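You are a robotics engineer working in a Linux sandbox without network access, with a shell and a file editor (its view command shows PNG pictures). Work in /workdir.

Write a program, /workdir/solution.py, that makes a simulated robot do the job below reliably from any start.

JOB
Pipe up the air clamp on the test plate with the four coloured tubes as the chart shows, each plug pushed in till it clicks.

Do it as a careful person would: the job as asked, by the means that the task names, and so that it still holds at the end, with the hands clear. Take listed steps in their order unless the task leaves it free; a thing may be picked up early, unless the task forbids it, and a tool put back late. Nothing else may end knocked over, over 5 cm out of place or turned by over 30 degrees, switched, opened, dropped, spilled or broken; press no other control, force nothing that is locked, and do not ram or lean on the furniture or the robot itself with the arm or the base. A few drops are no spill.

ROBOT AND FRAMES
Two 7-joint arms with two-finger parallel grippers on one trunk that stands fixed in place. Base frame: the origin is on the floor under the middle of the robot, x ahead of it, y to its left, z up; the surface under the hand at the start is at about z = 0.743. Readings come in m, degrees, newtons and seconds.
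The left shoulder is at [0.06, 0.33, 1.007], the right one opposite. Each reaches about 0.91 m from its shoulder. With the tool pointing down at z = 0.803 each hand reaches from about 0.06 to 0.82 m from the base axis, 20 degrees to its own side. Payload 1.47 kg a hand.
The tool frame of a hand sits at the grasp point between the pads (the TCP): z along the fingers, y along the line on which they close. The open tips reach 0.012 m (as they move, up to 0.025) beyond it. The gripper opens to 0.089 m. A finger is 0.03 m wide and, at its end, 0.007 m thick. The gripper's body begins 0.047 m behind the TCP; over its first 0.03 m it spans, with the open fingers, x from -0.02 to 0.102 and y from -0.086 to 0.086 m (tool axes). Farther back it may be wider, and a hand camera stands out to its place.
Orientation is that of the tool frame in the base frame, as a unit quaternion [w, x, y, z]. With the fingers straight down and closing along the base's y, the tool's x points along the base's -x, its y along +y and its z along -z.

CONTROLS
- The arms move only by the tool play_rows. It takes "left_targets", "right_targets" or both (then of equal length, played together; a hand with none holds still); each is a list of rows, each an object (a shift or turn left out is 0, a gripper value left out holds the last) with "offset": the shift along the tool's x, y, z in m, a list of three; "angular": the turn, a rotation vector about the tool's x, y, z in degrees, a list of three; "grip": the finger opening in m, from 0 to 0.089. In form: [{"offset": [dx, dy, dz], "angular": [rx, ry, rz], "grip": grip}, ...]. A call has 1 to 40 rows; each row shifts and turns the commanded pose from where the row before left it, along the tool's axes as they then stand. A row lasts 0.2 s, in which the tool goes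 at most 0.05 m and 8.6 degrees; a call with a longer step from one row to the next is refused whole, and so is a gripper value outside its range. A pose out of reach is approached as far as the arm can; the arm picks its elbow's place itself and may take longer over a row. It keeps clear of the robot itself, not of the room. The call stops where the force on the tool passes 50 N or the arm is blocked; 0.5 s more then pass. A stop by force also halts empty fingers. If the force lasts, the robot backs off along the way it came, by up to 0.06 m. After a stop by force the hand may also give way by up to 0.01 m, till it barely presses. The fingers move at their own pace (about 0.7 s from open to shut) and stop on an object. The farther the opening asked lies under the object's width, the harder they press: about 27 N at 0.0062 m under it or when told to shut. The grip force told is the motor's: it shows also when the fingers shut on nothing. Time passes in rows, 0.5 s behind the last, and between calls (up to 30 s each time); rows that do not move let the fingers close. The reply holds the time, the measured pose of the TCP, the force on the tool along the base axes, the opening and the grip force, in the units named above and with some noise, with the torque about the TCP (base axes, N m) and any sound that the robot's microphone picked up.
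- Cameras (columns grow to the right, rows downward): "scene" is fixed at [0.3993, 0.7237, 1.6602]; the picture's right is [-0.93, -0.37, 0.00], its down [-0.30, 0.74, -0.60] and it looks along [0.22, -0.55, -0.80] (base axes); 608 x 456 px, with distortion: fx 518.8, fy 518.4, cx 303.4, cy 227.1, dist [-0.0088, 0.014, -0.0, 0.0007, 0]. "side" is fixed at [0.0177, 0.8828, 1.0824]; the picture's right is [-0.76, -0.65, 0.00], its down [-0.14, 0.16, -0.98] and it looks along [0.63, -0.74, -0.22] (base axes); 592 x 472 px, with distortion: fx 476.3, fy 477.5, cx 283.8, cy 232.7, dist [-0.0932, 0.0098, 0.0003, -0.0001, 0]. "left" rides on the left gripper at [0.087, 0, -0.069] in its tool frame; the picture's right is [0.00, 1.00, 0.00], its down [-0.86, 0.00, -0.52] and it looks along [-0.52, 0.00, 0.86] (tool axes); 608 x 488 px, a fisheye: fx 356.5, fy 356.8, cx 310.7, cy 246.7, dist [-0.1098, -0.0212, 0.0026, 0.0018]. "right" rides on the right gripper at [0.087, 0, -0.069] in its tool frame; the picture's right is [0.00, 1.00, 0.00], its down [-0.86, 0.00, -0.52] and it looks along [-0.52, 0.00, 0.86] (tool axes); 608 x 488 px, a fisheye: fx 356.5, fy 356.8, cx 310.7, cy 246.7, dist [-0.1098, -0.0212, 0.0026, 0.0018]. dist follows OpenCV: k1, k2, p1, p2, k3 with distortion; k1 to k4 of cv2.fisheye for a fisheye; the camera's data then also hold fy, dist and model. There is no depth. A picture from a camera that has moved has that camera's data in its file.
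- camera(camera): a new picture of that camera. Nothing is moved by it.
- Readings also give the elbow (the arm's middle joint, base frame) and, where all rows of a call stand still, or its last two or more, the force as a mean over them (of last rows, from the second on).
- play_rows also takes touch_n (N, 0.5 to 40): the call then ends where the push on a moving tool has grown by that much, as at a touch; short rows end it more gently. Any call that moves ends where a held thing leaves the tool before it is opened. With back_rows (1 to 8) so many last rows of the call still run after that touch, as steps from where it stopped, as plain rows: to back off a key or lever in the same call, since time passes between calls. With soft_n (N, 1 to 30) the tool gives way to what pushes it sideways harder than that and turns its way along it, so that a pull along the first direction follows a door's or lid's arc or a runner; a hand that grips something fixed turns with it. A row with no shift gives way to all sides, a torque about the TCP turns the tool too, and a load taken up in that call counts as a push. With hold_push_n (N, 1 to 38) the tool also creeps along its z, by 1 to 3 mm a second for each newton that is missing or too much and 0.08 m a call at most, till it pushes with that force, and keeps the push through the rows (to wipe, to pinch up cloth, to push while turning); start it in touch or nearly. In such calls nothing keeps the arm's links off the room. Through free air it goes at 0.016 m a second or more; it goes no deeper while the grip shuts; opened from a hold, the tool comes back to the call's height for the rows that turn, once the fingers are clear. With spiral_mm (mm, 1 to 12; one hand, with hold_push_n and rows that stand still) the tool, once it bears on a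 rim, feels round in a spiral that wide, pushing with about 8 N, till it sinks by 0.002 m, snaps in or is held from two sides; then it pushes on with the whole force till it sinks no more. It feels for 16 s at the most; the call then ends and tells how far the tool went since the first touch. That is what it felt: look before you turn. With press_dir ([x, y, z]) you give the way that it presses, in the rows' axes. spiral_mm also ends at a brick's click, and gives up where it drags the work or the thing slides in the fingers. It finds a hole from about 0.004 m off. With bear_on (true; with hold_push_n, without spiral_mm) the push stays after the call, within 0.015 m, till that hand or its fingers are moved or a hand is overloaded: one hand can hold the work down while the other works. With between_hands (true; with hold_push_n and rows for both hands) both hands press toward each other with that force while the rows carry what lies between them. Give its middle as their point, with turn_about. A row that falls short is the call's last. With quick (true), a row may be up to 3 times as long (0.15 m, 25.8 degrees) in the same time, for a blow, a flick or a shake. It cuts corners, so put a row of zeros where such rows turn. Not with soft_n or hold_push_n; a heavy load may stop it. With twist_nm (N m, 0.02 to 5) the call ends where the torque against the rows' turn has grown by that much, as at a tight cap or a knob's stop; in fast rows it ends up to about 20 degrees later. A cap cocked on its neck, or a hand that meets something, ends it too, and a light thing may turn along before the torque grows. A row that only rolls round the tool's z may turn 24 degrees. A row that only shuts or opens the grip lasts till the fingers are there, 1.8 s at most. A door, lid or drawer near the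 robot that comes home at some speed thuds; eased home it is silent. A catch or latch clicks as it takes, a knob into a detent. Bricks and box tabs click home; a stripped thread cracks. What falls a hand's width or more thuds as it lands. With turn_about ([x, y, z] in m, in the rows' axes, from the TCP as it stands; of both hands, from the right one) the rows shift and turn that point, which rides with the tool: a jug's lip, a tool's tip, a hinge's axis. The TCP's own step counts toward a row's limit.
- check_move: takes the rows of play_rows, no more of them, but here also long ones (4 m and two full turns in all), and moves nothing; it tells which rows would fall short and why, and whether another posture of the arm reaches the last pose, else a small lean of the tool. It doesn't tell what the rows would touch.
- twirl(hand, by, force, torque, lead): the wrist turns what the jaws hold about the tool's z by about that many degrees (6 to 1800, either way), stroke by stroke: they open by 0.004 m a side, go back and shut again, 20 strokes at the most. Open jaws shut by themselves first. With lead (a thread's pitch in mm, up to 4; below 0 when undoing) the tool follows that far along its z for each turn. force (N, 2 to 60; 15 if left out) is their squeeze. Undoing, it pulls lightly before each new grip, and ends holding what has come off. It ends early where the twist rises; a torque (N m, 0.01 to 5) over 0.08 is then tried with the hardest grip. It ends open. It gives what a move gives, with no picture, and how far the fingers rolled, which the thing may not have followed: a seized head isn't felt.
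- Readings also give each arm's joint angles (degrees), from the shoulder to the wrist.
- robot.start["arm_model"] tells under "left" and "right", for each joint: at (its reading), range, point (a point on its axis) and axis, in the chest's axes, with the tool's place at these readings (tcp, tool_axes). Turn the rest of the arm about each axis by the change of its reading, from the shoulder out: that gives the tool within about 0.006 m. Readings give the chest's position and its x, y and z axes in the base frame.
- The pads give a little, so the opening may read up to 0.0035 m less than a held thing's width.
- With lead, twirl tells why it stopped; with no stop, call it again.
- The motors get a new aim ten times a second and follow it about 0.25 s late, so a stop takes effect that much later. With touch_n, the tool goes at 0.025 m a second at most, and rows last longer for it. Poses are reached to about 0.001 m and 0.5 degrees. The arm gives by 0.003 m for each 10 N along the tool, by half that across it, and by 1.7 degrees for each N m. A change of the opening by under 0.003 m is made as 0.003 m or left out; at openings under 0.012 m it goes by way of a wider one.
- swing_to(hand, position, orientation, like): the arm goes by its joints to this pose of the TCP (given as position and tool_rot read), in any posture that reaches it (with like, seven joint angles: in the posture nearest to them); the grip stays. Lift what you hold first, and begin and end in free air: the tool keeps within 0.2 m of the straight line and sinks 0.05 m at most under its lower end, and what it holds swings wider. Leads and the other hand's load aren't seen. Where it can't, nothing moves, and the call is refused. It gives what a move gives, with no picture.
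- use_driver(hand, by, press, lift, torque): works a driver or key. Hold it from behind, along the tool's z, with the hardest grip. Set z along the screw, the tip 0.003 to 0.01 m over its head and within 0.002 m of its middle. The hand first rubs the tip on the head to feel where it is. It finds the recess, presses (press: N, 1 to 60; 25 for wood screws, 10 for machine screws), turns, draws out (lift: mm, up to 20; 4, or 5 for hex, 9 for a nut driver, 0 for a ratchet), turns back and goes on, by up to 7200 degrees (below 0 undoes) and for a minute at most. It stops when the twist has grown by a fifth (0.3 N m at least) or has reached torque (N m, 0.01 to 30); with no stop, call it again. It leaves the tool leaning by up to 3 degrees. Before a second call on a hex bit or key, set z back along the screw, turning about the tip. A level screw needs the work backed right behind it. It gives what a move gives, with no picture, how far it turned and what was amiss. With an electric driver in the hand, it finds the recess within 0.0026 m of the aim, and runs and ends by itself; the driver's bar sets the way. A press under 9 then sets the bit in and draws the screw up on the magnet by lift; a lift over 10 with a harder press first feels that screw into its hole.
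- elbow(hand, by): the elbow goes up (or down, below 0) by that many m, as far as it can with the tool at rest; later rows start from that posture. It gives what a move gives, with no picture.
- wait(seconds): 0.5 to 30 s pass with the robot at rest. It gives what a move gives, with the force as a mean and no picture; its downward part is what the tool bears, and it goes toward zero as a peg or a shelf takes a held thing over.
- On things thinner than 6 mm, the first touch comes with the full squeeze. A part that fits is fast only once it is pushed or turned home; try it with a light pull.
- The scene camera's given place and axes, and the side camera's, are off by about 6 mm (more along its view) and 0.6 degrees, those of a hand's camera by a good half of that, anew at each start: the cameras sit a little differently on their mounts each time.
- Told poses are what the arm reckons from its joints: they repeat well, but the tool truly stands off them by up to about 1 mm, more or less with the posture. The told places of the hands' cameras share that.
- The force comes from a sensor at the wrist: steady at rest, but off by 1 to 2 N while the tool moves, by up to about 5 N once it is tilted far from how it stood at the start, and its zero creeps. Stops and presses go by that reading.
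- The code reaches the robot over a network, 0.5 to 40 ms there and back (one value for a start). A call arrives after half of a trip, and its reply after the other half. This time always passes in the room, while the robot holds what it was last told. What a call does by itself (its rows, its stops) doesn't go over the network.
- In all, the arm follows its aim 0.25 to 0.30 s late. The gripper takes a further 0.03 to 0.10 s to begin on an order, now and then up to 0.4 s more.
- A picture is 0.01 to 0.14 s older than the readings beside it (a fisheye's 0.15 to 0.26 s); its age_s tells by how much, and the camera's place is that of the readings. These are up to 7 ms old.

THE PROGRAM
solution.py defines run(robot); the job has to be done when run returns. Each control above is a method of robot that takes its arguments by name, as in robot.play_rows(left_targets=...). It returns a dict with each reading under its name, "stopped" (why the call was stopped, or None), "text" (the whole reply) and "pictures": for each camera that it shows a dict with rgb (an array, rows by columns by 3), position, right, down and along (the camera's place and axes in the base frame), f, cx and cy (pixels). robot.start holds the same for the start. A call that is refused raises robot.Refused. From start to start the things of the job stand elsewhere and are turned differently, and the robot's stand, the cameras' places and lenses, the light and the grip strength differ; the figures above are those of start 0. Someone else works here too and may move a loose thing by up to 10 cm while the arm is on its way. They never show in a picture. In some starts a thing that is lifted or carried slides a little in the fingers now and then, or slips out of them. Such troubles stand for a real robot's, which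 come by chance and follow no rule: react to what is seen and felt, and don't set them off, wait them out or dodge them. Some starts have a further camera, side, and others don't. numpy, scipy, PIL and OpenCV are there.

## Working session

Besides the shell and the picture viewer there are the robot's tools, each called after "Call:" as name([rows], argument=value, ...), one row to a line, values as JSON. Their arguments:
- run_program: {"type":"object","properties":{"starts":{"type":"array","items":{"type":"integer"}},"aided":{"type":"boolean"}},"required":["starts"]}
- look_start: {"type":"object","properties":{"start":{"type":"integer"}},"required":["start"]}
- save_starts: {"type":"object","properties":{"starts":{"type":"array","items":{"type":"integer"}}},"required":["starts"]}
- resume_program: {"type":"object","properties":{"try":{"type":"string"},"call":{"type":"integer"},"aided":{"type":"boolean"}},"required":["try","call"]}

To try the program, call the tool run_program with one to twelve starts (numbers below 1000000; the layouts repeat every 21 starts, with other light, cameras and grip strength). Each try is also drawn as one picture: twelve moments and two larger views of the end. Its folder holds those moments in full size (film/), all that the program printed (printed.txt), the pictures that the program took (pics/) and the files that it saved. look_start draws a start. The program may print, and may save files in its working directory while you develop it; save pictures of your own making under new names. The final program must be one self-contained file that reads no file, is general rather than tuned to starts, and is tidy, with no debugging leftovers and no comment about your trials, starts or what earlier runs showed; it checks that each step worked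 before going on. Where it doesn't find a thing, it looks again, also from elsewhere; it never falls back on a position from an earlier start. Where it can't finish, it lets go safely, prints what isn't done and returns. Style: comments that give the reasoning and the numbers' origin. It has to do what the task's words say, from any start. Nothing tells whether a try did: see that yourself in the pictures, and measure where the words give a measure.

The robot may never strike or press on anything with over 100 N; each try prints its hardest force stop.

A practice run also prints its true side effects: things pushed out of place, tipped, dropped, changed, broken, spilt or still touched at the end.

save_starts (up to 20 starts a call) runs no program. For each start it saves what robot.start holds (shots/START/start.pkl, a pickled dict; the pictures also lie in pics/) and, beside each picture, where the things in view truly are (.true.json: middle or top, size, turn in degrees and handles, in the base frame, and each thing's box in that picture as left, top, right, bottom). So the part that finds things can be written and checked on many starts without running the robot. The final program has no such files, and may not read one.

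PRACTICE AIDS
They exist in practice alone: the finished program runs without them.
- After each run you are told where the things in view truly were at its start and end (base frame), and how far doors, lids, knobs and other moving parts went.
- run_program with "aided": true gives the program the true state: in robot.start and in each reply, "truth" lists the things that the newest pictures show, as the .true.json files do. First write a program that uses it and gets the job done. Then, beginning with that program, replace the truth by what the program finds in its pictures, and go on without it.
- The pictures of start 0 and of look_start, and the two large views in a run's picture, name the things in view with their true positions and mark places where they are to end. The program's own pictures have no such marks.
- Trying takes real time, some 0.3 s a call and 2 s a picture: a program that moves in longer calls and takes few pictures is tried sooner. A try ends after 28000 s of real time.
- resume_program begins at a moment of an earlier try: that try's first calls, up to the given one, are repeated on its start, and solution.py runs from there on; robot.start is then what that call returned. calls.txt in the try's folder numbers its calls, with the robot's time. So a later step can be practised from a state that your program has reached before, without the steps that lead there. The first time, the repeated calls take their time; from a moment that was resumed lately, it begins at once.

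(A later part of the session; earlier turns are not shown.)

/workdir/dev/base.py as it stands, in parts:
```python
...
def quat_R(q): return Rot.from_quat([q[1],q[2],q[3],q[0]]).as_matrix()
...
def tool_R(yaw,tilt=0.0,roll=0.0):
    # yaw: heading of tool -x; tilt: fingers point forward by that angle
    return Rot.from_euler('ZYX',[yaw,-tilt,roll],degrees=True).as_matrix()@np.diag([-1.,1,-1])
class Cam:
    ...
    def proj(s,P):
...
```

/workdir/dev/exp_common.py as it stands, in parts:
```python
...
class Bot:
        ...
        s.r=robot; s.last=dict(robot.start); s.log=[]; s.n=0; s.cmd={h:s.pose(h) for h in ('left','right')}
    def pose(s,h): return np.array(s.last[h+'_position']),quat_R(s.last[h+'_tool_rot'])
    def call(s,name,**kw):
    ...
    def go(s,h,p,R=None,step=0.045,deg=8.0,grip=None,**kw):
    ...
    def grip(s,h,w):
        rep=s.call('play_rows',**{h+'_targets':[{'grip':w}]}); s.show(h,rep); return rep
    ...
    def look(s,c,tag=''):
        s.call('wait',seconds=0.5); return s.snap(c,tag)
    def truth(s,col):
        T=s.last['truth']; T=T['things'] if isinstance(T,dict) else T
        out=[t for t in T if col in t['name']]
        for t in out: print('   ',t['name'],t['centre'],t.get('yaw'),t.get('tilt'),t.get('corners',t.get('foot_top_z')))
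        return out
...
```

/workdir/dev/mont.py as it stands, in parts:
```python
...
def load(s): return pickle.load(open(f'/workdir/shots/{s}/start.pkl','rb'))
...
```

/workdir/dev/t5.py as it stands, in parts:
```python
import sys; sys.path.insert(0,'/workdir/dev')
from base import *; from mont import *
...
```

Call:
run_program(starts=[0,21], aided=true)

```text
start 0: the program ran to its end; ended at 121 s after 126 calls; force stops 0; side effects: cp green tube a is still touched; picture: runs/007_start0/film.png
truly, at the start (base frame, m): yellow air tube middle [0.646, -0.219, 0.753]; yellow plug middle [0.553, -0.091, 0.752], turned 27.0 degrees; blue air tube middle [0.692, 0.156, 0.75]; blue plug middle [0.685, 0.318, 0.752], turned -1.0 degrees; blue plug middle [0.677, -0.005, 0.752], turned 178.0 degrees; red air tube middle [0.621, -0.145, 0.75]; red plug middle [0.62, 0.087, 0.752], turned 0.0 degrees; red plug middle [0.597, -0.376, 0.752], turned 5.0 degrees; green air tube middle [0.654, 0.336, 0.75]; green plug middle [0.639, 0.493, 0.752], turned 2.0 degrees; green plug middle [0.645, 0.179, 0.752], turned -180.0 degrees
truly, at the end (base frame, m): yellow air tube middle [0.646, -0.219, 0.753]; yellow plug middle [0.553, -0.091, 0.752], turned 27.0 degrees; yellow plug middle [0.736, -0.349, 0.752], turned -138.0 degrees; blue air tube middle [0.692, 0.156, 0.75]; blue plug middle [0.685, 0.318, 0.752], turned -1.0 degrees; blue plug middle [0.677, -0.005, 0.752], turned 178.0 degrees; red air tube middle [0.621, -0.145, 0.75]; red plug middle [0.62, 0.087, 0.752], turned 0.0 degrees; red plug middle [0.597, -0.376, 0.752], turned 5.0 degrees; green air tube middle [0.533, 0.266, 0.766]; green plug middle [0.689, 0.277,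 0.787], turned -97.0 degrees; green plug middle [0.378, 0.267, 0.738], turned -158.0 degrees; piping chart middle [0.949, -0.025, 0.873], turned -92.0 degrees
0 90 [0.896, 0.909]
    green plug [0.647, 0.227, 0.755] -103.0 71 [0.741, 0.768]
t100.8 left [0.6393 0.4796 0.9739] err [-0.4  1.3 -0.6] 0.18deg F[-0.5, 0.5, -0.8] M[-0.04, -0.05, -0.01] w0.0128 g26.8 J[-16.1, 24.0, 6.6, 85.0, -13.3, 70.4, -93.7]  
    green air tube [0.654, 0.365, 0.879] None None [[0.64, 0.475, 0.953], [0.64, 0.475, 0.953], [0.648, 0.271, 0.778], [0.648, 0.271, 0.778]]
    green plug [0.639, 0.494, 0.952] -2.0 90 [0.946, 0.959]
    green plug [0.649, 0.259, 0.763] -88.0 38 [0.742, 0.783]
t103.0 left [0.6394 0.4799 1.0236] err [-0.3  1.6 -0.9] 0.18deg F[-0.5, 0.8, -0.6] M[-0.08, -0.07, -0.02] w0.0128 g26.7 J[-15.8, 23.5, 6.7, 77.6, -12.8, 78.2, -95.2]  
    green air tube [0.655, 0.387, 0.912] None None [[0.64, 0.476, 1.002], [0.64, 0.476, 1.002], [0.651, 0.34, 0.785], [0.651, 0.34, 0.785]]
    green plug [0.639, 0.494, 1.002] -1.0 90 [0.996, 1.009]
    green plug [0.652, 0.337, 0.767] -87.0 9 [0.745, 0.788]
t108.3 left [0.4738 0.2781 1.0299] err [-0.5  1.6 -0.1] 0.24deg F[-0.3, 0.9, -0.8] M[-0.13, -0.07, -0.03] w0.0128 g27.1 J[-3.0, -19.9, 9.3, 129.0, 2.7, 60.8, -175.4]  
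    green air tube [0.388, 0.266, 0.911] None None [[0.47, 0.278, 1.008], [0.347, 0.27, 0.789], [0.346, 0.269, 0.781], [0.47, 0.278, 1.008]]
    green plug [0.489, 0.278, 1.008] -96.0 90 [1.002, 1.015]
    green plug [0.344, 0.267, 0.763] -175.0 9 [0.741, 0.785]
t113.1 left [0.6478 0.2778 0.8095] err [-1.5  1.3 -0.5] 0.24deg F[-0.3, 0.5, -0.6] M[-0.07, -0.04, -0.02] w0.0128 g26.7 J[-2.1, 28.5, 7.8, 109.3, -7.8, 32.8, -169.6]  
    green air tube [0.507, 0.266, 0.765] None None [[0.644, 0.278, 0.788], [0.372, 0.27, 0.731], [0.372, 0.27, 0.731], [0.644, 0.278, 0.788]]
    green plug [0.662, 0.278, 0.788] -97.0 90 [0.781, 0.794]
    green plug [0.355, 0.268, 0.723] -162.0 64 [0.707, 0.738]
t116.3 left [0.6685 0.2773 0.8096] err [-0.8  0.8 -0.4] 0.32deg F[-0.6, 0.7, -0.5] M[-0.11, -0.09, -0.03] w0.0128 g26.5 J[-2.0, 31.8, 7.9, 103.7, -8.1, 35.1, -169.8]  
t119.9 left [0.675  0.2776 0.8092] err [-13.3   1.1  -0.8] 0.24deg F[-0.9, 0.5, -0.4] M[-0.1, -0.08, -0.03] w0.0128 g26.9 J[-2.0, 32.9, 7.9, 102.0, -8.2, 35.7, -169.8] stopped in row 10 (left hand): the force on the tool changed by as much as was asked; the  
    green air tube [0.533, 0.266, 0.766] None None [[0.671, 0.277, 0.787], [0.396, 0.269, 0.742], [0.396, 0.269, 0.742], [0.671, 0.277, 0.787]]
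    green plug [0.689, 0.277, 0.787] -97.0 90 [0.781, 0.794]
    green plug [0.378, 0.267, 0.738] -158.0 77 [0.726, 0.749]

start 21: the program ran to its end; ended at 125 s after 126 calls; force stops 0; side effects: cp green tube a is still touched; picture: runs/007_start21/film.png
truly, at the start (base frame, m): yellow air tube middle [0.646, -0.219, 0.753]; yellow plug middle [0.553, -0.091, 0.752], turned 27.0 degrees; yellow plug middle [0.736, -0.349, 0.752], turned -138.0 degrees; blue air tube middle [0.692, 0.156, 0.75]; blue plug middle [0.685, 0.318, 0.752], turned -1.0 degrees; blue plug middle [0.677, -0.005, 0.752], turned 178.0 degrees; red air tube middle [0.621, -0.145, 0.75]; red plug middle [0.62, 0.087, 0.752], turned 0.0 degrees; red plug middle [0.597, -0.376, 0.752], turned 5.0 degrees; green air tube middle [0.654, 0.336, 0.75]; green plug middle [0.639, 0.493, 0.752], turned 2.0 degrees; green plug middle [0.645, 0.179, 0.752], turned -180.0 degrees
truly, at the end (base frame, m): yellow air tube middle [0.646, -0.219, 0.753]; yellow plug middle [0.553, -0.091, 0.752], turned 27.0 degrees; yellow plug middle [0.736, -0.349, 0.752], turned -138.0 degrees; blue air tube middle [0.692, 0.156, 0.75]; blue plug middle [0.685, 0.318, 0.752], turned -1.0 degrees; blue plug middle [0.677, -0.005, 0.752], turned 178.0 degrees; red air tube middle [0.621, -0.145, 0.75]; red plug middle [0.62, 0.087, 0.752], turned 0.0 degrees; red plug middle [0.597, -0.376, 0.752], turned 5.0 degrees; green air tube middle [0.533, 0.266, 0.765]; green plug middle [0.689, 0.278, 0.786], turned -82.0 degrees; green plug middle [0.378, 0.266, 0.737], turned -164.0 degrees; piping chart middle [0.949, -0.025, 0.873], turned -92.0 degrees
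.0 90 [0.895, 0.908]
    green plug [0.646, 0.224, 0.755] -103.0 71 [0.741, 0.769]
t104.8 left [0.6384 0.4788 0.9726] err [-0.8 -0.1 -0.7] 0.23deg F[-0.3, 0.4, -0.5] M[-0.06, -0.06, -0.01] w0.0129 g27.5 J[-16.1, 23.7, 6.6, 85.6, -13.2, 70.0, -93.7]  
    green air tube [0.654, 0.363, 0.878] None None [[0.639, 0.474, 0.952], [0.639, 0.474, 0.952], [0.65, 0.27, 0.777], [0.65, 0.27, 0.777]]
    green plug [0.638, 0.493, 0.951] 7.0 90 [0.945, 0.958]
    green plug [0.651, 0.258, 0.763] -85.0 40 [0.742, 0.783]
t107.0 left [0.6383 0.4791 1.0216] err [-0.9  0.2 -1.7] 0.33deg F[-0.2, 0.1, -0.6] M[0.01, -0.03, -0.01] w0.0129 g27.8 J[-15.8, 23.2, 6.7, 78.3, -12.7, 77.7, -95.1]  
    green air tube [0.654, 0.385, 0.911] None None [[0.638, 0.474, 1.002], [0.638, 0.474, 1.002], [0.651, 0.334, 0.785], [0.651, 0.334, 0.785]]
    green plug [0.637, 0.493, 1.001] 8.0 90 [0.995, 1.008]
    green plug [0.652, 0.331, 0.766] -85.0 11 [0.744, 0.788]
t112.4 left [0.4745 0.2768 1.0275] err [-0.4  0.3 -1.3] 0.25deg F[-0.1, 0.1, -0.3] M[-0.01, -0.05, -0.01] w0.0129 g28.6 J[-5.2, -19.8, 11.6, 129.1, 3.4, 60.5, -175.8]  
    green air tube [0.387, 0.265, 0.91] None None [[0.468, 0.277, 1.007], [0.348, 0.268, 0.786], [0.347, 0.267, 0.779], [0.468, 0.277, 1.007]]
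    green plug [0.487, 0.278, 1.007] -91.0 90 [1.0, 1.014]
    green plug [0.345, 0.265, 0.761] -175.0 8 [0.739, 0.782]
t117.0 left [0.6489 0.2777 0.8074] err [-1.   1.2 -1.4] 0.12deg F[-0.2, 0.0, -0.3] M[-0.01, -0.02, -0.01] w0.0129 g27.7 J[-3.8, 28.9, 9.6, 109.2, -9.9, 32.5, -168.3]  
    green air tube [0.505, 0.266, 0.764] None None [[0.642, 0.279, 0.786], [0.37, 0.268, 0.73], [0.37, 0.268, 0.73], [0.642, 0.279, 0.786]]
    green plug [0.661, 0.279, 0.786] -82.0 90 [0.78, 0.793]
    green plug [0.354, 0.266, 0.721] -164.0 62 [0.705, 0.737]
t120.3 left [0.6683 0.2774 0.8072] err [-1.6  0.9 -1.6] 0.07deg F[-0.1, 0.2, -0.2] M[-0.04, -0.01, -0.01] w0.0129 g27.9 J[-3.6, 32.1, 9.6, 103.9, -10.1, 34.7, -168.4]  
t124.1 left [0.6765 0.2771 0.8072] err [-12.4   0.6  -1.6] 0.07deg F[-0.6, 0.1, -0.3] M[-0.03, -0.02, -0.01] w0.0129 g28.1 J[-3.5, 33.5, 9.6, 101.7, -10.2, 35.5, -168.5] stopped in row 11 (left hand): the force on the tool changed by as much as was asked; the  
    green air tube [0.533, 0.266, 0.765] None None [[0.67, 0.278, 0.786], [0.396, 0.267, 0.742], [0.396, 0.267, 0.742], [0.67, 0.278, 0.786]]
    green plug [0.689, 0.278, 0.786] -82.0 90 [0.779, 0.793]
    green plug [0.378, 0.266, 0.737] -164.0 75 [0.725, 0.749]
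```

```bash
cd /workdir; ls runs; sed -E 's/ F\[[^]]*\] M\[[^]]*\]//' runs/007_start0/printed.txt | cut -c1-200 | head -32;  tail -32 runs/007_start0/printed.txt | sed -E 's/ J\[[^]]*\]//' | cut -c1-200 | grep -v "air tube"
```

```text
003_start0
004_start0
005_start0
006_start0
007_start0
007_start21
t1.6 left [0.5196 0.15   0.9808] err [-0.4  0.   0.8] 0.33deg w0.0888 g0.0 J[36.7, -4.9, -12.4, 123.9, -11.1, 48.5, -144.3]  
t4.9 left [0.5998 0.3188 0.8799] err [-0.2 -1.2 -0.1] 0.29deg w0.0888 g0.1 J[12.8, 12.9, -11.8, 119.3, 2.7, 37.9, -175.6]  
t7.6 left [0.6502 0.32   0.8204] err [0.2 0.  0.4] 0.32deg w0.0888 g0.1 J[5.6, 23.4, -4.7, 122.9, -4.9, 9.2, -168.7]  
t10.6 left [0.6502 0.3202 0.8301] err [0.2 0.2 0.1] 0.13deg w0.0888 g0.1 J[10.7, 30.0, -9.9, 100.9, 1.3, 46.5, -128.5]  
t13.4 left [0.6001 0.3203 0.8503] err [0.1 0.3 0.3] 0.45deg w0.0888 g0.1 J[37.4, 16.0, -42.0, 135.2, -53.2, -2.9, -111.1]  
t16.4 left [0.6398 0.3207 0.8301] err [-0.2  0.7  0.1] 0.06deg w0.0888 g0.1 J[24.2, 31.5, -17.4, 102.1, -23.6, 49.5, -142.7]  
t19.1 left [0.6401 0.3185 0.832 ] err [ 0.1 -1.5  2. ] 0.59deg w0.0888 g0.1 J[-44.8, 32.4, 44.4, 114.1, -5.5, 30.4, -174.9]  
t21.8 left [0.5994 0.1499 0.8803] err [-0.6 -0.1  0.3] 0.30deg w0.0888 g0.0 J[-18.2, 23.7, 41.6, 110.1, -27.7, 45.8, -136.6]  
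t23.9 left [0.65   0.1498 0.8201] err [ 0.  -0.2  0.1] 0.24deg w0.0888 g0.1 J[-6.8, 30.9, 25.9, 111.0, -53.9, 25.4, -115.5]  
t27.0 left [0.6504 0.1494 0.8306] err [ 0.4 -0.6  0.6] 0.26deg w0.0888 g0.1 J[-3.5, 38.8, 27.8, 90.2, -26.3, 55.5, -96.0]  
t29.8 left [0.5998 0.1512 0.8496] err [-0.2  1.2 -0.4] 0.16deg w0.0888 g0.1 J[3.0, 18.1, 18.3, 123.2, -71.3, 25.6, -83.4]  
t32.4 left [0.6396 0.1493 0.8305] err [-0.4 -0.7  0.5] 0.42deg w0.0888 g0.0 J[9.8, 43.2, 23.0, 82.0, -43.0, 72.9, -120.9]  
t35.1 left [0.6388 0.1482 0.8307] err [-1.2 -1.8  0.7] 0.31deg w0.0888 g0.0 J[-28.2, 36.3, 45.4, 111.5, -20.0, 26.4, -147.7]  
t39.0 left [0.5802 0.2004 0.9003] err [0.2 0.4 0.3] 0.57deg w0.0888 g0.1 J[-9.5, 6.9, 24.5, 128.0, -17.3, 27.0, -61.1]  
t42.6 left [0.4499 0.3011 0.999 ] err [-0.1  1.1 -1. ] 0.50deg w0.0888 g0.1 J[-11.2, -16.7, 13.7, 128.3, 4.7, 68.1, -159.7]  
t43.5 right [ 0.5204 -0.1492  0.9807] err [0.4 0.8 0.7] 0.32deg w0.0888 g0.1 J[43.5, -4.9, -19.1, 123.8, -11.7, 48.4, -144.0]  
t46.1 right [ 0.6002 -0.2006  0.88  ] err [ 0.2 -0.6  0. ] 0.06deg w0.0888 g0.2 J[34.5, 16.7, -21.2, 115.0, 4.1, 40.0, -163.4]  
t48.2 right [ 0.6494 -0.2     0.8201] err [-0.6  0.   0.1] 0.18deg w0.0888 g0.0 J[35.1, 27.3, -21.7, 119.0, 1.8, 12.1, -159.1]  
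t51.3 right [ 0.6499 -0.1998  0.83  ] err [-0.1  0.2  0. ] 0.17deg w0.0888 g0.1 J[35.1, 35.4, -25.7, 95.7, 13.0, 50.1, -124.5]  
t54.1 right [ 0.6001 -0.201   0.8506] err [ 0.1 -1.   0.6] 0.35deg w0.0888 g0.1 J[66.9, 22.8, -53.4, 133.3, -25.3, 3.1, -119.4]  
t56.6 right [ 0.6401 -0.2004  0.8301] err [ 0.1 -0.4  0.1] 0.14deg w0.0888 g0.0 J[44.7, 40.2, -29.8, 91.8, -9.0, 57.1, -142.2]  
t59.4 right [ 0.6396 -0.198   0.8304] err [-0.4  2.   0.4] 0.40deg w0.0888 g0.1 J[-12.8, 26.9, 23.9, 113.9, 11.9, 26.2, -174.5]  
t62.1 right [ 0.5999 -0.0297  0.88  ] err [-0.1  0.3  0. ] 0.15deg w0.0888 g0.2 J[17.9, 28.2, 15.2, 96.9, -17.3, 48.6, -133.5]  
t64.0 right [ 0.6511 -0.0306  0.8209] err [ 1.1 -0.6  0.9] 0.20deg w0.0888 g0.1 J[25.3, 35.7, 4.1, 99.1, -35.2, 28.4, -117.8]  
t67.0 right [ 0.6492 -0.0298  0.8299] err [-0.8  0.2 -0.1] 0.13deg w0.0888 g0.1 J[23.8, 45.4, 6.8, 74.3, -11.2, 60.0, -95.8]  
t69.8 right [ 0.6007 -0.0312  0.8499] err [ 0.7 -1.2 -0.1] 0.38deg w0.0888 g0.0 J[40.9, 25.8, -7.9, 111.0, -51.6, 29.1, -87.4]  
t72.5 right [ 0.6396 -0.0301  0.8295] err [-0.4 -0.1 -0.5] 0.23deg w0.0888 g0.1 J[34.9, 56.6, 1.7, 55.4, -25.6, 81.4, -125.0]  
t75.2 right [ 0.6393 -0.0283  0.831 ] err [-0.7  1.7  1. ] 0.16deg w0.0888 g0.0 J[3.9, 35.4, 24.1, 102.5, -4.2, 25.3, -146.6]  
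t79.0 right [ 0.5794 -0.2002  0.8998] err [-0.6 -0.2 -0.2] 0.23deg w0.0888 g0.1 J[16.9, 6.3, -2.0, 128.3, -10.6, 26.4, -66.6]  
t82.5 right [ 0.4494 -0.301   0.9988] err [-0.6 -1.  -1.2] 0.44deg w0.0888 g0.0 J[17.3, -17.0, -11.9, 128.8, -3.5, 67.6, -152.7]  
t85.2 left [0.6394 0.4788 0.8125] err [-0.1 -0.1 -1.4] 0.15deg w0.0256 g0.1 J[-15.5, 33.7, 4.8, 97.3, -16.8, 48.6, -88.4]  
t87.6 left [0.6393 0.4791 0.7764] err [-0.2  0.2 -1.5] 0.18deg w0.0256 g0.1 J[-15.2, 37.4, 4.2, 97.9, -17.9, 44.4, -87.2]  
    green plug [0.639, 0.494, 0.802] -3.0 90 [0.795, 0.809]
    green plug [0.645, 0.185, 0.753] -50.0 88 [0.745, 0.76]
t96.5 left [0.6399 0.4798 0.8745] err [0.2 1.5 0. ] 0.18deg F[-0.4, 0.6, -0.7] M[-0.07, -0.05, -0.02] w0.0128 g27.3  
    green plug [0.639, 0.494, 0.852] -3.0 90 [0.845, 0.859]
    green plug [0.648, 0.198, 0.755] -83.0 72 [0.742, 0.767]
t98.7 left [0.6396 0.4798 0.9242] err [-0.1  1.5 -0.3] 0.18deg F[-0.5, 0.7, -0.6] M[-0.07, -0.07, -0.02] w0.0128 g26.8  
    green plug [0.639, 0.494, 0.903] -1.0 90 [0.896, 0.909]
    green plug [0.647, 0.227, 0.755] -103.0 71 [0.741, 0.768]
t100.8 left [0.6393 0.4796 0.9739] err [-0.4  1.3 -0.6] 0.18deg F[-0.5, 0.5, -0.8] M[-0.04, -0.05, -0.01] w0.0128 g26.8  
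    green plug [0.639, 0.494, 0.952] -2.0 90 [0.946, 0.959]
    green plug [0.649, 0.259, 0.763] -88.0 38 [0.742, 0.783]
t103.0 left [0.6394 0.4799 1.0236] err [-0.3  1.6 -0.9] 0.18deg F[-0.5, 0.8, -0.6] M[-0.08, -0.07, -0.02] w0.0128 g26.7  
    green plug [0.639, 0.494, 1.002] -1.0 90 [0.996, 1.009]
    green plug [0.652, 0.337, 0.767] -87.0 9 [0.745, 0.788]
t108.3 left [0.4738 0.2781 1.0299] err [-0.5  1.6 -0.1] 0.24deg F[-0.3, 0.9, -0.8] M[-0.13, -0.07, -0.03] w0.0128 g27.1  
    green plug [0.489, 0.278, 1.008] -96.0 90 [1.002, 1.015]
    green plug [0.344, 0.267, 0.763] -175.0 9 [0.741, 0.785]
t113.1 left [0.6478 0.2778 0.8095] err [-1.5  1.3 -0.5] 0.24deg F[-0.3, 0.5, -0.6] M[-0.07, -0.04, -0.02] w0.0128 g26.7  
    green plug [0.662, 0.278, 0.788] -97.0 90 [0.781, 0.794]
    green plug [0.355, 0.268, 0.723] -162.0 64 [0.707, 0.738]
t116.3 left [0.6685 0.2773 0.8096] err [-0.8  0.8 -0.4] 0.32deg F[-0.6, 0.7, -0.5] M[-0.11, -0.09, -0.03] w0.0128 g26.5  
t119.9 left [0.675  0.2776 0.8092] err [-13.3   1.1  -0.8] 0.24deg F[-0.9, 0.5, -0.4] M[-0.1, -0.08, -0.03] w0.0128 g26.9 stopped in row 10 (left hand): the force on the tool changed by as much as was
    green plug [0.689, 0.277, 0.787] -97.0 90 [0.781, 0.794]
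    green plug [0.378, 0.267, 0.738] -158.0 77 [0.726, 0.749]
```

```bash
cd /workdir && cat > dev/t6.py <<'EOF'
import sys; sys.path.insert(0,'/workdir/dev')
from base import *; from mont import *
from scipy.optimize import least_squares
np.set_printoptions(suppress=True,precision=4,linewidth=150)
ports=dict(M=(.712,.392,.787),G=(.711,.277,.787),OUT=(.711,.226,.787),P=(.711,.100,.787),A=(.710,.049,.787),B=(.710,-.001,.787),REAR=(.709,-.111,.787),NOSE=(.708,-.268,.787))
RES=0.00025
def patch(C,P,half):
    g=np.arange(-half,half+1e-9,RES); Y,Z=np.meshgrid(-g,-g)
    pts=np.stack([np.zeros_like(Y),Y,Z],-1)+P
    uv=C.proj(pts).astype(np.float32)
    return cv2.remap(C.rgb,uv[...,0],uv[...,1],cv2.INTER_CUBIC).astype(np.float32),g
g=np.arange(-0.011,0.011+1e-9,RES); Y,Z=np.meshgrid(g,g)
hexr=np.maximum(abs(Z),abs(Z)*0.5+abs(Y)*0.866)
ring=cv2.GaussianBlur(((hexr<0.0082)&(hexr>0.005)).astype(np.float32),(0,0),2)
def find(C,P):
    im,g2=patch(C,P,0.022)
    f=np.log((im[...,0]+im[...,1]+16)/(2*im[...,2]+16))
    s=cv2.matchTemplate(f,ring,cv2.TM_CCOEFF_NORMED)
    j,i=np.unravel_index(s.argmax(),s.shape)
    if not(0<i<s.shape[1]-1 and 0<j<s.shape[0]-1): return None,0
    di=(s[j,i-1]-s[j,i+1])/(2*(s[j,i-1]-2*s[j,i]+s[j,i+1])); dj=(s[j-1,i]-s[j+1,i])/(2*(s[j-1,i]-2*s[j,i]+s[j+1,i]))
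    c=(s.shape[0]-1)/2
    return C.proj(P+[0,-(i+di-c)*RES,-(j+dj-c)*RES]),s.max()
for run in sys.argv[1:]:
    L=pickle.load(open(f'/workdir/runs/{run}/log.pkl','rb'))
    obs=[]
    for k,e in enumerate(L):
        if e['tag'] not in('cal','far'): continue
        C=Cam(e['pic'])
        for n,P in ports.items():
            P=np.array(P); uv=C.proj(P)
            if not(15<uv[0]<593 and 15<uv[1]<470): continue
            u,s=find(C,P)
            if s>0.85: obs.append((k,n,u,s))
    names=list(ports)
    def cam(k,x):
        C=Cam(L[k]['pic']); d=x[:6] if L[k]['cam']=='left' else x[6:12]
        C.p=C.p+C.R@d[:3]; C.R=C.R@Rot.from_rotvec(d[3:]).as_matrix(); return C
    def res(x):
        cs={k:cam(k,x) for k in {o[0] for o in obs}}
        r=[(cs[k].proj(x[12+3*names.index(n):][:3])-u)/0.5 for k,n,u,s in obs]
        return np.r_[np.ravel(r),x[:12]/np.tile([.003]*3+[.006]*3,2)]
    x0=np.r_[np.zeros(12),np.ravel(list(ports.values()))]
    o=least_squares(res,x0,x_scale=1e-3,loss='soft_l1')
    print(len(obs)); print(o.x[:12].reshape(2,6)*1000); P=o.x[12:].reshape(-1,3); print(P); print('rms px',np.std(o.fun[:-12])*0.5)
    r=o.fun[:-12].reshape(-1,2)*0.5
    for k in sorted({o[0] for o in obs}):
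        m=np.array([q[0]==k for q in obs]); print(k,m.sum(),r[m].mean(0).round(1),r[m].std(0).round(1),end=' | ')
    a=np.polyfit(P[:,1],P[:,0],1); print('\n',np.degrees(np.arctan(a[0])),P[:,0]-np.polyval(a,P[:,1]),np.diff(P[:,1]))
    for k in (0,1,2,5,6,14,15,16,19):
        e=L[k]; h=e['cam']; C=Cam(e['pic']); p=np.array(e['read'][h+'_position']); R=quat_R(e['read'][h+'_tool_rot'])
        print(h,R.T@(C.p-p),R.T@C.R[:,2],R.T@C.R[:,0])
EOF
python3 dev/t6.py 007_start0 007_start21
```

```text
92
[[-0.0186  1.6768  1.4726  1.2603 -3.0753 -0.5734]
 [-0.5834 -0.2144 -8.3463 -3.0471  3.4212 -7.0661]]
[[ 0.7103  0.3917  0.7903]
 [ 0.7103  0.2767  0.7901]
 [ 0.7103  0.2266  0.7902]
 [ 0.7101  0.1016  0.7902]
 [ 0.7102  0.0513  0.7901]
 [ 0.7101  0.0011  0.7901]
 [ 0.7096 -0.1102  0.7902]
 [ 0.7095 -0.2683  0.7902]]
rms px 0.2962824855368852
0 5 [ 0.3 -0.1] [0.2 0.1] | 1 4 [0.  0.1] [0.1 0. ] | 2 2 [-0.1  0.3] [0.  0.1] | 3 3 [0. 0.] [0.1 0.1] | 4 3 [0.2 0.3] [0.2 0.1] | 5 1 [-0.  -0.2] [0. 0.] | 6 3 [-0.2  0.2] [0.1 0.1] | 7 5 [-0.1 -0.2] [0.2 0.1] | 8 4 [-0.3  0.1] [0.2 0.1] | 9 4 [ 0.  -0.4] [0.1 0.1] | 10 6 [-0.1  0. ] [0.1 0.1] | 11 5 [-0.1 -0. ] [0.  0.1] | 12 3 [-0.3 -0.1] [0.1 0.2] | 13 3 [ 1. -0.] [0.1 0. ] | 14 5 [ 0.2 -0.2] [0.  0.1] | 15 3 [-0.2  0.1] [0.2 0.1] | 16 1 [-1. -0.] [0. 0.] | 17 2 [-0.1 -0.1] [0.2 0.1] | 18 2 [-0.4 -0. ] [0.2 0. ] | 19 1 [-0.3 -0. ] [0. 0.] | 20 3 [-0.7  0.2] [0.2 0.1] | 21 5 [0.2 0.3] [0.1 0.1] | 22 3 [ 0.1 -0.1] [0.1 0.1] | 23 2 [ 0.5 -0.2] [0.4 0.2] | 24 5 [ 0.2 -0.1] [0.2 0.1] | 25 3 [-0.1  0.5] [0.  0.1] | 26 4 [-0.1 -0.1] [0.1 0.1] | 27 2 [ 0.  -0.6] [0.1 0.2] | 
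 0.07614093258438387 [-0.0001 -0.      0.      0.      0.0002  0.0002 -0.0002 -0.0001] [-0.115  -0.0501 -0.125  -0.0503 -0.0502 -0.1113 -0.1581]
left [ 0.0861  0.0014 -0.0693] [-0.5159  0.0007  0.8566] [ 0.0007  1.     -0.0004]
left [ 0.0863  0.0015 -0.069 ] [-0.5179  0.0017  0.8554] [ 0.     1.    -0.002]
left [ 0.0864  0.0015 -0.0689] [-0.5172  0.0015  0.8559] [-0.0012  1.     -0.0025]
left [ 0.0861  0.0014 -0.0687] [-0.5181 -0.0008  0.8553] [-0.0006  1.      0.0006]
left [ 0.0864  0.0012 -0.0697] [-0.5181  0.0022  0.8553] [ 0.0008  1.     -0.0021]
right [ 0.0871 -0.0004 -0.07  ] [-0.5174  0.0013  0.8557] [-0.0009  1.     -0.0021]
right [ 0.0875 -0.0003 -0.0695] [-0.5178  0.0018  0.8555] [ 0.0007  1.     -0.0017]
right [ 0.0875  0.0001 -0.0697] [-0.5179  0.0011  0.8554] [-0.0009  1.     -0.0018]
right [ 0.0874 -0.0003 -0.0696] [-0.5179  0.0013  0.8554] [ 0.0001  1.     -0.0015]
85
[[ 1.8262 -2.2705 -0.8796 -5.2363  6.4086 -4.589 ]
 [-0.8451 -3.2258 -1.6463  0.7967 -2.4607 -4.2444]]
[[ 0.7096  0.3901  0.7895]
 [ 0.7094  0.2751  0.7899]
 [ 0.7096  0.2252  0.7898]
 [ 0.7096  0.1     0.7904]
 [ 0.7098  0.0498  0.7902]
 [ 0.7099 -0.0004  0.7903]
 [ 0.7092 -0.1116  0.7904]
 [ 0.7092 -0.2699  0.7902]]
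rms px 0.315173889281023
0 3 [0.1 0.4] [0.1 0. ] | 1 4 [ 0.1 -0.2] [0.2 0.1] | 2 3 [-0.  -0.1] [0.1 0.1] | 3 3 [ 0.1 -0.1] [0.  0.1] | 4 3 [-0.2  0.1] [0.1 0.1] | 5 2 [0.1 0.4] [0.  0.1] | 6 2 [ 0.5 -1.1] [0.1 0.4] | 7 4 [ 0.1 -0.3] [0.1 0.2] | 8 4 [-0.1 -0.2] [0.  0.2] | 9 4 [-0.1  0.2] [0.3 0.2] | 10 6 [-0.3  0.3] [0.1 0.2] | 11 4 [-0.1  0.4] [0.1 0.2] | 12 3 [ 0.3 -1.1] [0.1 0. ] | 13 2 [-0.2  0. ] [0.3 0.1] | 14 4 [ 0.1 -0.1] [0.  0.2] | 15 3 [-0.   0.3] [0.  0.2] | 16 1 [-0.   0.4] [0. 0.] | 17 2 [-0.1  0.2] [0.  0.1] | 18 2 [ 0.1 -0.2] [0.1 0.1] | 19 1 [-0.3  0.3] [0. 0.] | 20 3 [-0.2 -0.4] [0.1 0.2] | 21 5 [0.  0.2] [0.1 0.1] | 22 2 [-0.  -0.1] [0.  0.1] | 23 2 [ 0.2 -0. ] [0.1 0. ] | 24 5 [-0.1  0.1] [0.1 0.2] | 25 3 [0.1 0. ] [0.1 0.1] | 26 3 [ 0.2 -0.6] [0.1 0.1] | 27 2 [-0.1 -0.1] [0.  0.1] | 
 0.02447721169391761 [-0.0001 -0.0002 -0.      0.0001  0.0003  0.0004 -0.0003 -0.0002] [-0.115  -0.0499 -0.1251 -0.0502 -0.0502 -0.1113 -0.1582]
left [ 0.0872  0.0014 -0.0691] [-0.5179 -0.0008  0.8554] [0.0025 1.     0.0024]
left [ 0.0872  0.0012 -0.0692] [-0.5176 -0.0003  0.8556] [0.0002 1.     0.0004]
left [ 0.0875  0.0015 -0.0691] [-0.5184 -0.0009  0.8551] [-0.     1.     0.001]
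left [ 0.0869  0.0012 -0.0685] [-0.5179 -0.0002  0.8554] [0.0016 1.     0.0012]
left [ 0.0872  0.0013 -0.0695] [-0.518  -0.0002  0.8554] [0.0008 1.     0.0007]
right [ 0.0873 -0.0001 -0.07  ] [-0.5164 -0.0029  0.8563] [-0.001   1.      0.0027]
right [ 0.0876 -0.0006 -0.0698] [-0.5173  0.0003  0.8558] [0.0015 1.     0.0005]
right [ 0.0874 -0.0006 -0.0696] [-0.518  -0.      0.8554] [0.0012 1.     0.0008]
right [ 0.0874 -0.0009 -0.0693] [-0.5185 -0.0002  0.8551] [0.0009 1.     0.0007]
```

```bash
cd /workdir && tail -8 runs/007_start0/calls.txt; cat >> dev/exp_common.py <<'EOF'
def settle(b,h,p,R,n=3,tol=0.0003):
    b.go(h,p,R,step=0.01)
    for _ in range(n):
        q,Q=b.pose(h); e=p-q
        if np.linalg.norm(e)<tol: break
        b.go(h,b.cmd[h][0]+e,b.cmd[h][1],step=0.01)
EOF
cat > dev/e6.py <<'EOF'
def run(robot):
    b=Bot(robot); h='left'
    R=tool_R(0,10); p0=b.pose(h)[0]
    # plug axis on the hole's axis, tip on the face
    T=np.array([0.6750,0.2767,0.8092+0.003])
    show=b.show; b.show=lambda *a: None
    for dy,dz in [(0,-2.5),(0,3),(2.5,0),(-2.5,0),(0,2.0),(0,-1.8),(1.8,0),(-1.8,0),(0,1.2),(0,-1.2),(1.2,0),(0,0)]:
        t=T+[0,dy/1000,dz/1000]
        b.go(h,b.pose(h)[0]*[0,1,1]+[T[0]-0.004,0,0],R)
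        settle(b,h,t+[-0.004,0,0],R); q=b.pose(h)[0]
        rep=b.go(h,b.cmd[h][0]+[0.016,0,0],R,step=0.001,touch_n=3)
        print(dy,dz,'before',((q-T)*1000).round(1)); show(h,rep,T,R)
        if b.pose(h)[0][0]-T[0]>0.004 and (dy,dz)==(0,0): break
    b.show=show
    b.look('left','entered'); b.truth('green')
    for k in range(26):
        b.go(h,b.cmd[h][0]+[0.001,0,0],R)
        if abs(b.last[h+'_wrist_force'][0])>32: break
    b.look('left','in'); b.look('side','in'); b.truth('green')
    for k in range(16):
        b.go(h,b.cmd[h][0]+[-0.002,0,0],R)
        if b.last[h+'_wrist_force'][0]>10: break
    b.truth('green')
    b.go(h,b.pose(h)[0],R)
    b.grip(h,0.03); b.look('left','open'); b.truth('green')
    b.go(h,T+[-0.03,0,0.08],R); b.look('left','off'); b.look('scene','off'); b.look('side'); b.truth('green')
EOF
cat dev/base.py dev/exp_common.py dev/e6.py > solution.py
```

```text
119 115.1 s wait
120 115.1 s camera
121 116.3 s play_rows
122 117.3 s wait
123 117.3 s camera
124 119.9 s play_rows
125 120.9 s wait
126 120.9 s camera
```

Call:
resume_program(try="007_start0", call=125, aided=true)

```text
start 0: the program ran to its end; ended at 227 s after 124 calls; force stops 0; side effects: none; picture: runs/008_start0/film.png
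truly, at the start (base frame, m): yellow air tube middle [0.646, -0.219, 0.753]; yellow plug middle [0.553, -0.091, 0.752], turned 27.0 degrees; blue air tube middle [0.692, 0.156, 0.75]; blue plug middle [0.685, 0.318, 0.752], turned -1.0 degrees; blue plug middle [0.677, -0.005, 0.752], turned 178.0 degrees; red air tube middle [0.621, -0.145, 0.75]; red plug middle [0.62, 0.087, 0.752], turned 0.0 degrees; red plug middle [0.597, -0.376, 0.752], turned 5.0 degrees; green air tube middle [0.654, 0.336, 0.75]; green plug middle [0.639, 0.493, 0.752], turned 2.0 degrees; green plug middle [0.645, 0.179, 0.752], turned -180.0 degrees
truly, at the end (base frame, m): yellow air tube middle [0.646, -0.219, 0.753]; yellow plug middle [0.553, -0.091, 0.752], turned 27.0 degrees; yellow plug middle [0.736, -0.349, 0.752], turned -138.0 degrees; blue air tube middle [0.692, 0.156, 0.75]; blue plug middle [0.684, 0.318, 0.753], turned 12.0 degrees; blue plug middle [0.676, -0.005, 0.753], turned 174.0 degrees; red air tube middle [0.621, -0.145, 0.75]; red plug middle [0.62, 0.087, 0.752], turned 0.0 degrees; red plug middle [0.597, -0.376, 0.752], turned 5.0 degrees; green air tube middle [0.527, 0.263, 0.749]; green plug middle [0.683, 0.281, 0.76], turned -17.0 degrees; green plug middle [0.371, 0.27, 0.737], turned 176.0 degrees; piping chart middle [0.949, -0.025, 0.873], turned -92.0 degrees
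4, 34.9, 9.7, 98.8, -10.3, 36.8, -168.4]  
t214.2 left [0.6837 0.2759 0.8109] err [ 1.5  0.3 -1.5] 0.38deg F[2.5, -2.0, -2.8] M[-0.18, -0.02, -0.12] w0.0128 g27.5 J[-3.5, 34.3, 9.8, 99.6, -10.3, 36.8, -168.4]  
t214.9 left [0.6801 0.2757 0.811 ] err [-0.1  0.1 -1.4] 0.39deg F[-0.8, -1.6, -1.2] M[-0.17, 0.0, -0.11] w0.0128 g26.2 J[-3.5, 33.8, 9.9, 100.4, -10.3, 36.6, -168.3]  ['heard: pop']
t216.4 left [0.6781 0.276  0.8111] err [-0.1  0.4 -1.3] 0.19deg F[-0.2, 0.8, -0.5] M[-0.12, -0.04, -0.03] w0.0128 g26.3 J[-3.5, 33.4, 9.8, 101.2, -10.4, 36.2, -168.0]  
t217.1 left [0.6755 0.2763 0.8106] err [-0.7  0.7 -1.8] 0.15deg F[-0.2, 0.8, -0.5] M[-0.12, -0.05, -0.03] w0.0128 g26.6 J[-3.6, 33.0, 9.8, 101.8, -10.4, 35.9, -168.0]  
t217.8 left [0.6742 0.2769 0.8106] err [ 0.   1.3 -1.8] 0.12deg F[-0.2, 0.8, -0.5] M[-0.12, -0.05, -0.03] w0.0128 g26.5 J[-3.6, 32.8, 9.8, 102.3, -10.4, 35.7, -168.0]  
t218.6 left [0.6721 0.2759 0.8106] err [-0.1  0.3 -1.8] 0.19deg F[-0.2, 0.9, -0.4] M[-0.14, -0.04, -0.04] w0.0128 g26.4 J[-3.6, 32.4, 9.8, 102.8, -10.4, 35.5, -167.8]  
t219.3 left [0.6698 0.2761 0.8105] err [-0.4  0.5 -1.9] 0.15deg F[0.0, 0.9, -0.4] M[-0.14, -0.02, -0.04] w0.0128 g27.0 J[-3.7, 32.0, 9.9, 103.5, -10.4, 35.3, -167.8]  
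    green air tube [0.526, 0.262, 0.765] None None [[0.662, 0.276, 0.789], [0.391, 0.271, 0.741], [0.391, 0.271, 0.741], [0.662, 0.276, 0.789]]
    green plug [0.681, 0.276, 0.789] -65.0 92 [0.782, 0.797]
    green plug [0.373, 0.271, 0.735] -174.0 73 [0.723, 0.747]
t220.0 left [0.6695 0.2773 0.8082] err [-0.3  1.2 -2.3] 0.12deg F[-0.1, 0.9, -0.3] M[-0.14, -0.03, -0.04] w0.0128 g26.8 J[-3.8, 32.2, 9.9, 103.6, -10.5, 35.0, -167.9]  
t220.9 left [0.6694 0.2773 0.8083]  F[0.0, 1.0, -0.2] M[-0.15, -0.02, -0.04] w0.0301 g0.1 J[-3.8, 32.2, 9.9, 103.6, -10.5, 35.0, -167.9]  
    green air tube [0.527, 0.263, 0.749] None None [[0.665, 0.28, 0.758], [0.39, 0.271, 0.741], [0.39, 0.271, 0.741], [0.665, 0.28, 0.758]]
    green plug [0.683, 0.281, 0.76] -17.0 95 [0.752, 0.769]
    green plug [0.371, 0.27, 0.737] 176.0 78 [0.727, 0.748]
t223.7 left [0.6447 0.2778 0.8902] err [-0.3  1.1 -2. ] 0.12deg F[-0.3, 0.9, -0.4] M[-0.15, -0.05, -0.03] w0.0301 g0.0 J[-6.1, 20.4, 12.6, 107.0, -7.7, 43.3, -169.6]  
    green air tube [0.527, 0.263, 0.749] None None [[0.665, 0.28, 0.758], [0.39, 0.271, 0.741], [0.39, 0.271, 0.741], [0.665, 0.28, 0.758]]
    green plug [0.683, 0.281, 0.76] -17.0 95 [0.752, 0.769]
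    green plug [0.371, 0.27, 0.737] 176.0 78 [0.727, 0.748]
```

```bash
cd /workdir; ls runs; cat runs/008*/printed.txt | sed -E 's/ J\[[^]]*\]//; s/stopped in row ([0-9]+).*the c/STOP\1/; s/left \[[^]]*\]//' | cut -c1-200 | grep -v "air tube"
```

```text
003_start0
004_start0
005_start0
006_start0
007_start0
007_start21
008_start0
0 -2.5 before [-4.2  0.4 -3.5]
t126.4  err [-0.1 -0.1 -2.7] 0.43deg F[-0.7, 0.8, -0.6] M[-0.12, -0.07, -0.03] w0.0128 g26.8 STOP7 
0 3 before [-3.8  0.1  2.9]
t130.1  err [ 0.7 -0.4  2.1] 0.52deg F[-0.9, 0.9, -0.8] M[-0.14, -0.1, -0.03] w0.0131 g26.9 STOP8 
2.5 0 before [-3.3  1.8 -0.3]
t135.8  err [-0.3  2.7 -0.3] 0.35deg F[-0.9, 0.3, -0.6] M[-0.08, -0.04, -0.02] w0.0128 g26.2 STOP7 
-2.5 0 before [-3.7 -2.9  0. ]
t141.5  err [ 0.9 -1.2  0.8] 0.47deg F[-0.6, 0.8, -0.6] M[-0.12, -0.06, -0.03] w0.0128 g26.9 STOP7 
0 2.0 before [-3.8 -0.1  1.2]
t147.4  err [ 2.  -1.3  1.1] 0.29deg F[-1.0, 0.2, -0.8] M[-0.12, -0.05, -0.04] w0.0128 g27.2 STOP9 
0 -1.8 before [-4.   1.  -1.3]
t153.0  err [ 0.   1.  -1.5] 0.44deg F[-0.5, 0.5, -0.7] M[-0.1, -0.03, -0.02] w0.0128 g26.5 STOP7 
1.8 0 before [-3.8  2.   0.2]
t158.6  err [ 0.   1.4 -0.7] 0.40deg F[-0.3, 0.5, -0.6] M[-0.09, -0.02, -0.03] w0.0128 g26.2 STOP7 
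-1.8 0 before [-3.9 -1.4 -0.2]
t164.4  err [ 1.1 -1.  -0.4] 0.43deg F[-0.5, 0.8, -0.2] M[-0.13, -0.06, -0.03] w0.0128 g26.8 STOP8 
0 1.2 before [-3.9  0.1  1.7]
t170.2  err [ 1.1 -0.9  0.3] 0.35deg F[-0.4, 0.3, -0.6] M[-0.07, -0.02, -0.02] w0.0128 g26.7 STOP8 
0 -1.2 before [-4.8 -0.3 -1.9]
t175.9  err [ 0.2 -0.4 -1.9] 0.48deg F[-0.3, 0.7, -0.5] M[-0.13, -0.02, -0.02] w0.0128 g26.7 STOP8 
1.2 0 before [-4.1  1.1  0.1]
t181.0  err [ 0.4  1.1 -0.7] 0.15deg F[-0.7, 0.6, -0.5] M[-0.15, -0.05, -0.04] w0.0128 g26.6 STOP8 
0 0 before [-4.1  0.   0.2]
t184.7  err [ 1.2 -1.1  0.2] 0.26deg F[-0.5, -0.8, -0.6] M[-0.18, -0.04, -0.09] w0.0128 g27.2 STOP8 
    green plug [0.69, 0.277, 0.79] -105.0 89 [0.783, 0.797]
    green plug [0.379, 0.267, 0.738] -172.0 76 [0.726, 0.749]
t186.5  err [-0.8  0.   0.3] 0.29deg F[-2.1, -1.0, 0.1] M[-0.17, -0.04, -0.09] w0.0128 g27.1  
t187.2  err [-1.1  0.1  0.1] 0.41deg F[-3.2, -1.5, 0.2] M[-0.16, -0.01, -0.09] w0.0128 g26.6  
t187.9  err [-1.3 -0.1  0. ] 0.41deg F[-3.8, -1.4, 0.5] M[-0.17, 0.0, -0.11] w0.0128 g27.3  
t188.7  err [-1.6  0.   0.2] 0.44deg F[-5.4, -0.8, 1.1] M[-0.17, -0.01, -0.08] w0.0128 g27.1  
t189.4  err [-2.2  0.   0.2] 0.44deg F[-6.3, -0.8, 1.6] M[-0.14, 0.03, -0.08] w0.0128 g27.0  
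t190.1  err [-1.3  0.   0.2] 0.44deg F[-5.7, -1.1, 1.3] M[-0.17, -0.02, -0.09] w0.0128 g26.5  
t190.8  err [-1.9  0.   0.3] 0.44deg F[-7.1, -0.6, 2.0] M[-0.17, 0.02, -0.07] w0.0128 g26.8  
t191.6  err [-2.5 -0.3  0.4] 0.51deg F[-9.2, -0.8, 2.8] M[-0.16, 0.03, -0.08] w0.0128 g26.6  
t192.3  err [-3.3 -0.3  0.4] 0.58deg F[-10.1, -0.8, 3.2] M[-0.15, 0.02, -0.08] w0.0128 g27.0  
t193.0  err [-3.8 -0.1  0.3] 0.58deg F[-11.8, -0.9, 4.0] M[-0.17, 0.03, -0.08] w0.0128 g26.2  
t193.8  err [-4.5  0.   0.2] 0.59deg F[-12.8, -1.5, 4.1] M[-0.21, 0.0, -0.12] w0.0128 g26.7  
t194.5  err [-5.4  0.2  0.3] 0.64deg F[-14.9, -0.5, 5.2] M[-0.15, 0.04, -0.07] w0.0128 g27.3  
t195.2  err [-5.9  0.2  0. ] 0.79deg F[-16.5, -0.7, 5.3] M[-0.14, 0.07, -0.07] w0.0128 g26.7  
t195.9  err [-6.6  0.  -0.2] 0.89deg F[-17.0, -0.6, 5.8] M[-0.16, 0.1, -0.07] w0.0128 g27.1  
t196.7  err [-3.7 -0.2 -0.7] 0.64deg F[-10.8, -0.5, 2.9] M[-0.17, 0.08, -0.06] w0.0128 g27.0  ['heard: snap']
t197.4  err [-4.6 -0.2 -0.7] 0.64deg F[-13.2, -0.2, 4.2] M[-0.15, 0.1, -0.05] w0.0128 g27.0  
t198.1  err [-5.6 -0.2 -0.6] 0.86deg F[-15.3, -0.4, 5.2] M[-0.14, 0.16, -0.05] w0.0128 g26.8  
t198.8  err [-6.5 -0.2 -0.6] 0.97deg F[-17.7, -0.5, 6.1] M[-0.15, 0.17, -0.05] w0.0128 g27.2  
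t199.6  err [-7.4 -0.2 -0.5] 1.08deg F[-21.1, 0.2, 7.6] M[-0.14, 0.23, -0.03] w0.0128 g27.0  
t200.3  err [-8.3 -0.2 -0.5] 1.19deg F[-23.3, 0.0, 8.4] M[-0.13, 0.25, -0.03] w0.0128 g27.4  
t201.0  err [-8.9  0.  -0.4] 1.41deg F[-25.0, -0.3, 9.0] M[-0.13, 0.3, -0.03] w0.0128 g26.7  
t201.7  err [-8.9 -0.2 -0.6] 1.64deg F[-26.1, 0.2, 9.5] M[-0.11, 0.36, -0.03] w0.0128 g26.5  
t202.5  err [-9.8 -0.2 -0.7] 1.53deg F[-25.8, 0.3, 9.2] M[-0.13, 0.34, -0.04] w0.0128 g26.3  
t203.2  err [-9.9  0.  -0.8] 1.64deg F[-26.2, 0.2, 9.4] M[-0.12, 0.36, -0.01] w0.0128 g27.4  
t203.9  err [-9.8 -0.3 -0.8] 1.76deg F[-26.3, 0.2, 8.5] M[-0.12, 0.37, -0.01] w0.0128 g26.8  
t204.6  err [-10.5  -0.3  -0.8] 1.75deg F[-27.3, 0.2, 9.0] M[-0.11, 0.36, 0.02] w0.0128 g27.1  
    green plug [0.702, 0.275, 0.79] -72.0 91 [0.782, 0.797]
    green plug [0.392, 0.27, 0.746] -169.0 84 [0.737, 0.754]
t207.6  err [-8.6 -0.3 -0.9] 1.51deg F[-21.8, -0.1, 6.8] M[-0.15, 0.33, -0.01] w0.0128 g26.9  
t208.3  err [-6.7 -0.3 -1. ] 1.29deg F[-19.9, 0.0, 6.0] M[-0.13, 0.29, -0.02] w0.0128 g26.8  
t209.1  err [-4.8 -0.2 -1.1] 1.08deg F[-14.9, -0.3, 3.9] M[-0.17, 0.22, -0.05] w0.0128 g26.9  
t209.8  err [-3.  -0.2 -1.2] 0.76deg F[-8.8, -0.9, 1.7] M[-0.18, 0.15, -0.07] w0.0128 g27.1  
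t210.5  err [-1.2 -0.2 -1.3] 0.44deg F[-3.1, -1.4, -0.4] M[-0.2, 0.05, -0.09] w0.0128 g27.0  
t211.2  err [ 0.6 -0.1 -1.5] 0.29deg F[0.6, -1.5, -2.5] M[-0.17, 0.0, -0.08] w0.0128 g26.7  
t212.0  err [ 2.5  0.  -1.6] 0.27deg F[4.2, -2.2, -4.2] M[-0.2, -0.02, -0.1] w0.0128 g26.9  
t212.7  err [ 4.1  0.  -1.6] 0.49deg F[9.5, -2.7, -6.1] M[-0.21, -0.1, -0.12] w0.0128 g26.7  
t213.4  err [ 3.9 -0.1 -1.7] 0.42deg F[9.4, -2.1, -5.5] M[-0.19, -0.05, -0.12] w0.0128 g27.0  
t214.2  err [ 1.5  0.3 -1.5] 0.38deg F[2.5, -2.0, -2.8] M[-0.18, -0.02, -0.12] w0.0128 g27.5  
t214.9  err [-0.1  0.1 -1.4] 0.39deg F[-0.8, -1.6, -1.2] M[-0.17, 0.0, -0.11] w0.0128 g26.2  ['heard: pop']
t216.4  err [-0.1  0.4 -1.3] 0.19deg F[-0.2, 0.8, -0.5] M[-0.12, -0.04, -0.03] w0.0128 g26.3  
t217.1  err [-0.7  0.7 -1.8] 0.15deg F[-0.2, 0.8, -0.5] M[-0.12, -0.05, -0.03] w0.0128 g26.6  
t217.8  err [ 0.   1.3 -1.8] 0.12deg F[-0.2, 0.8, -0.5] M[-0.12, -0.05, -0.03] w0.0128 g26.5  
t218.6  err [-0.1  0.3 -1.8] 0.19deg F[-0.2, 0.9, -0.4] M[-0.14, -0.04, -0.04] w0.0128 g26.4  
t219.3  err [-0.4  0.5 -1.9] 0.15deg F[0.0, 0.9, -0.4] M[-0.14, -0.02, -0.04] w0.0128 g27.0  
    green plug [0.681, 0.276, 0.789] -65.0 92 [0.782, 0.797]
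    green plug [0.373, 0.271, 0.735] -174.0 73 [0.723, 0.747]
t220.0  err [-0.3  1.2 -2.3] 0.12deg F[-0.1, 0.9, -0.3] M[-0.14, -0.03, -0.04] w0.0128 g26.8  
t220.9   F[0.0, 1.0, -0.2] M[-0.15, -0.02, -0.04] w0.0301 g0.1  
    green plug [0.683, 0.281, 0.76] -17.0 95 [0.752, 0.769]
    green plug [0.371, 0.27, 0.737] 176.0 78 [0.727, 0.748]
t223.7  err [-0.3  1.1 -2. ] 0.12deg F[-0.3, 0.9, -0.4] M[-0.15, -0.05, -0.03] w0.0301 g0.0  
    green plug [0.683, 0.281, 0.76] -17.0 95 [0.752, 0.769]
    green plug [0.371, 0.27, 0.737] 176.0 78 [0.727, 0.748]
```

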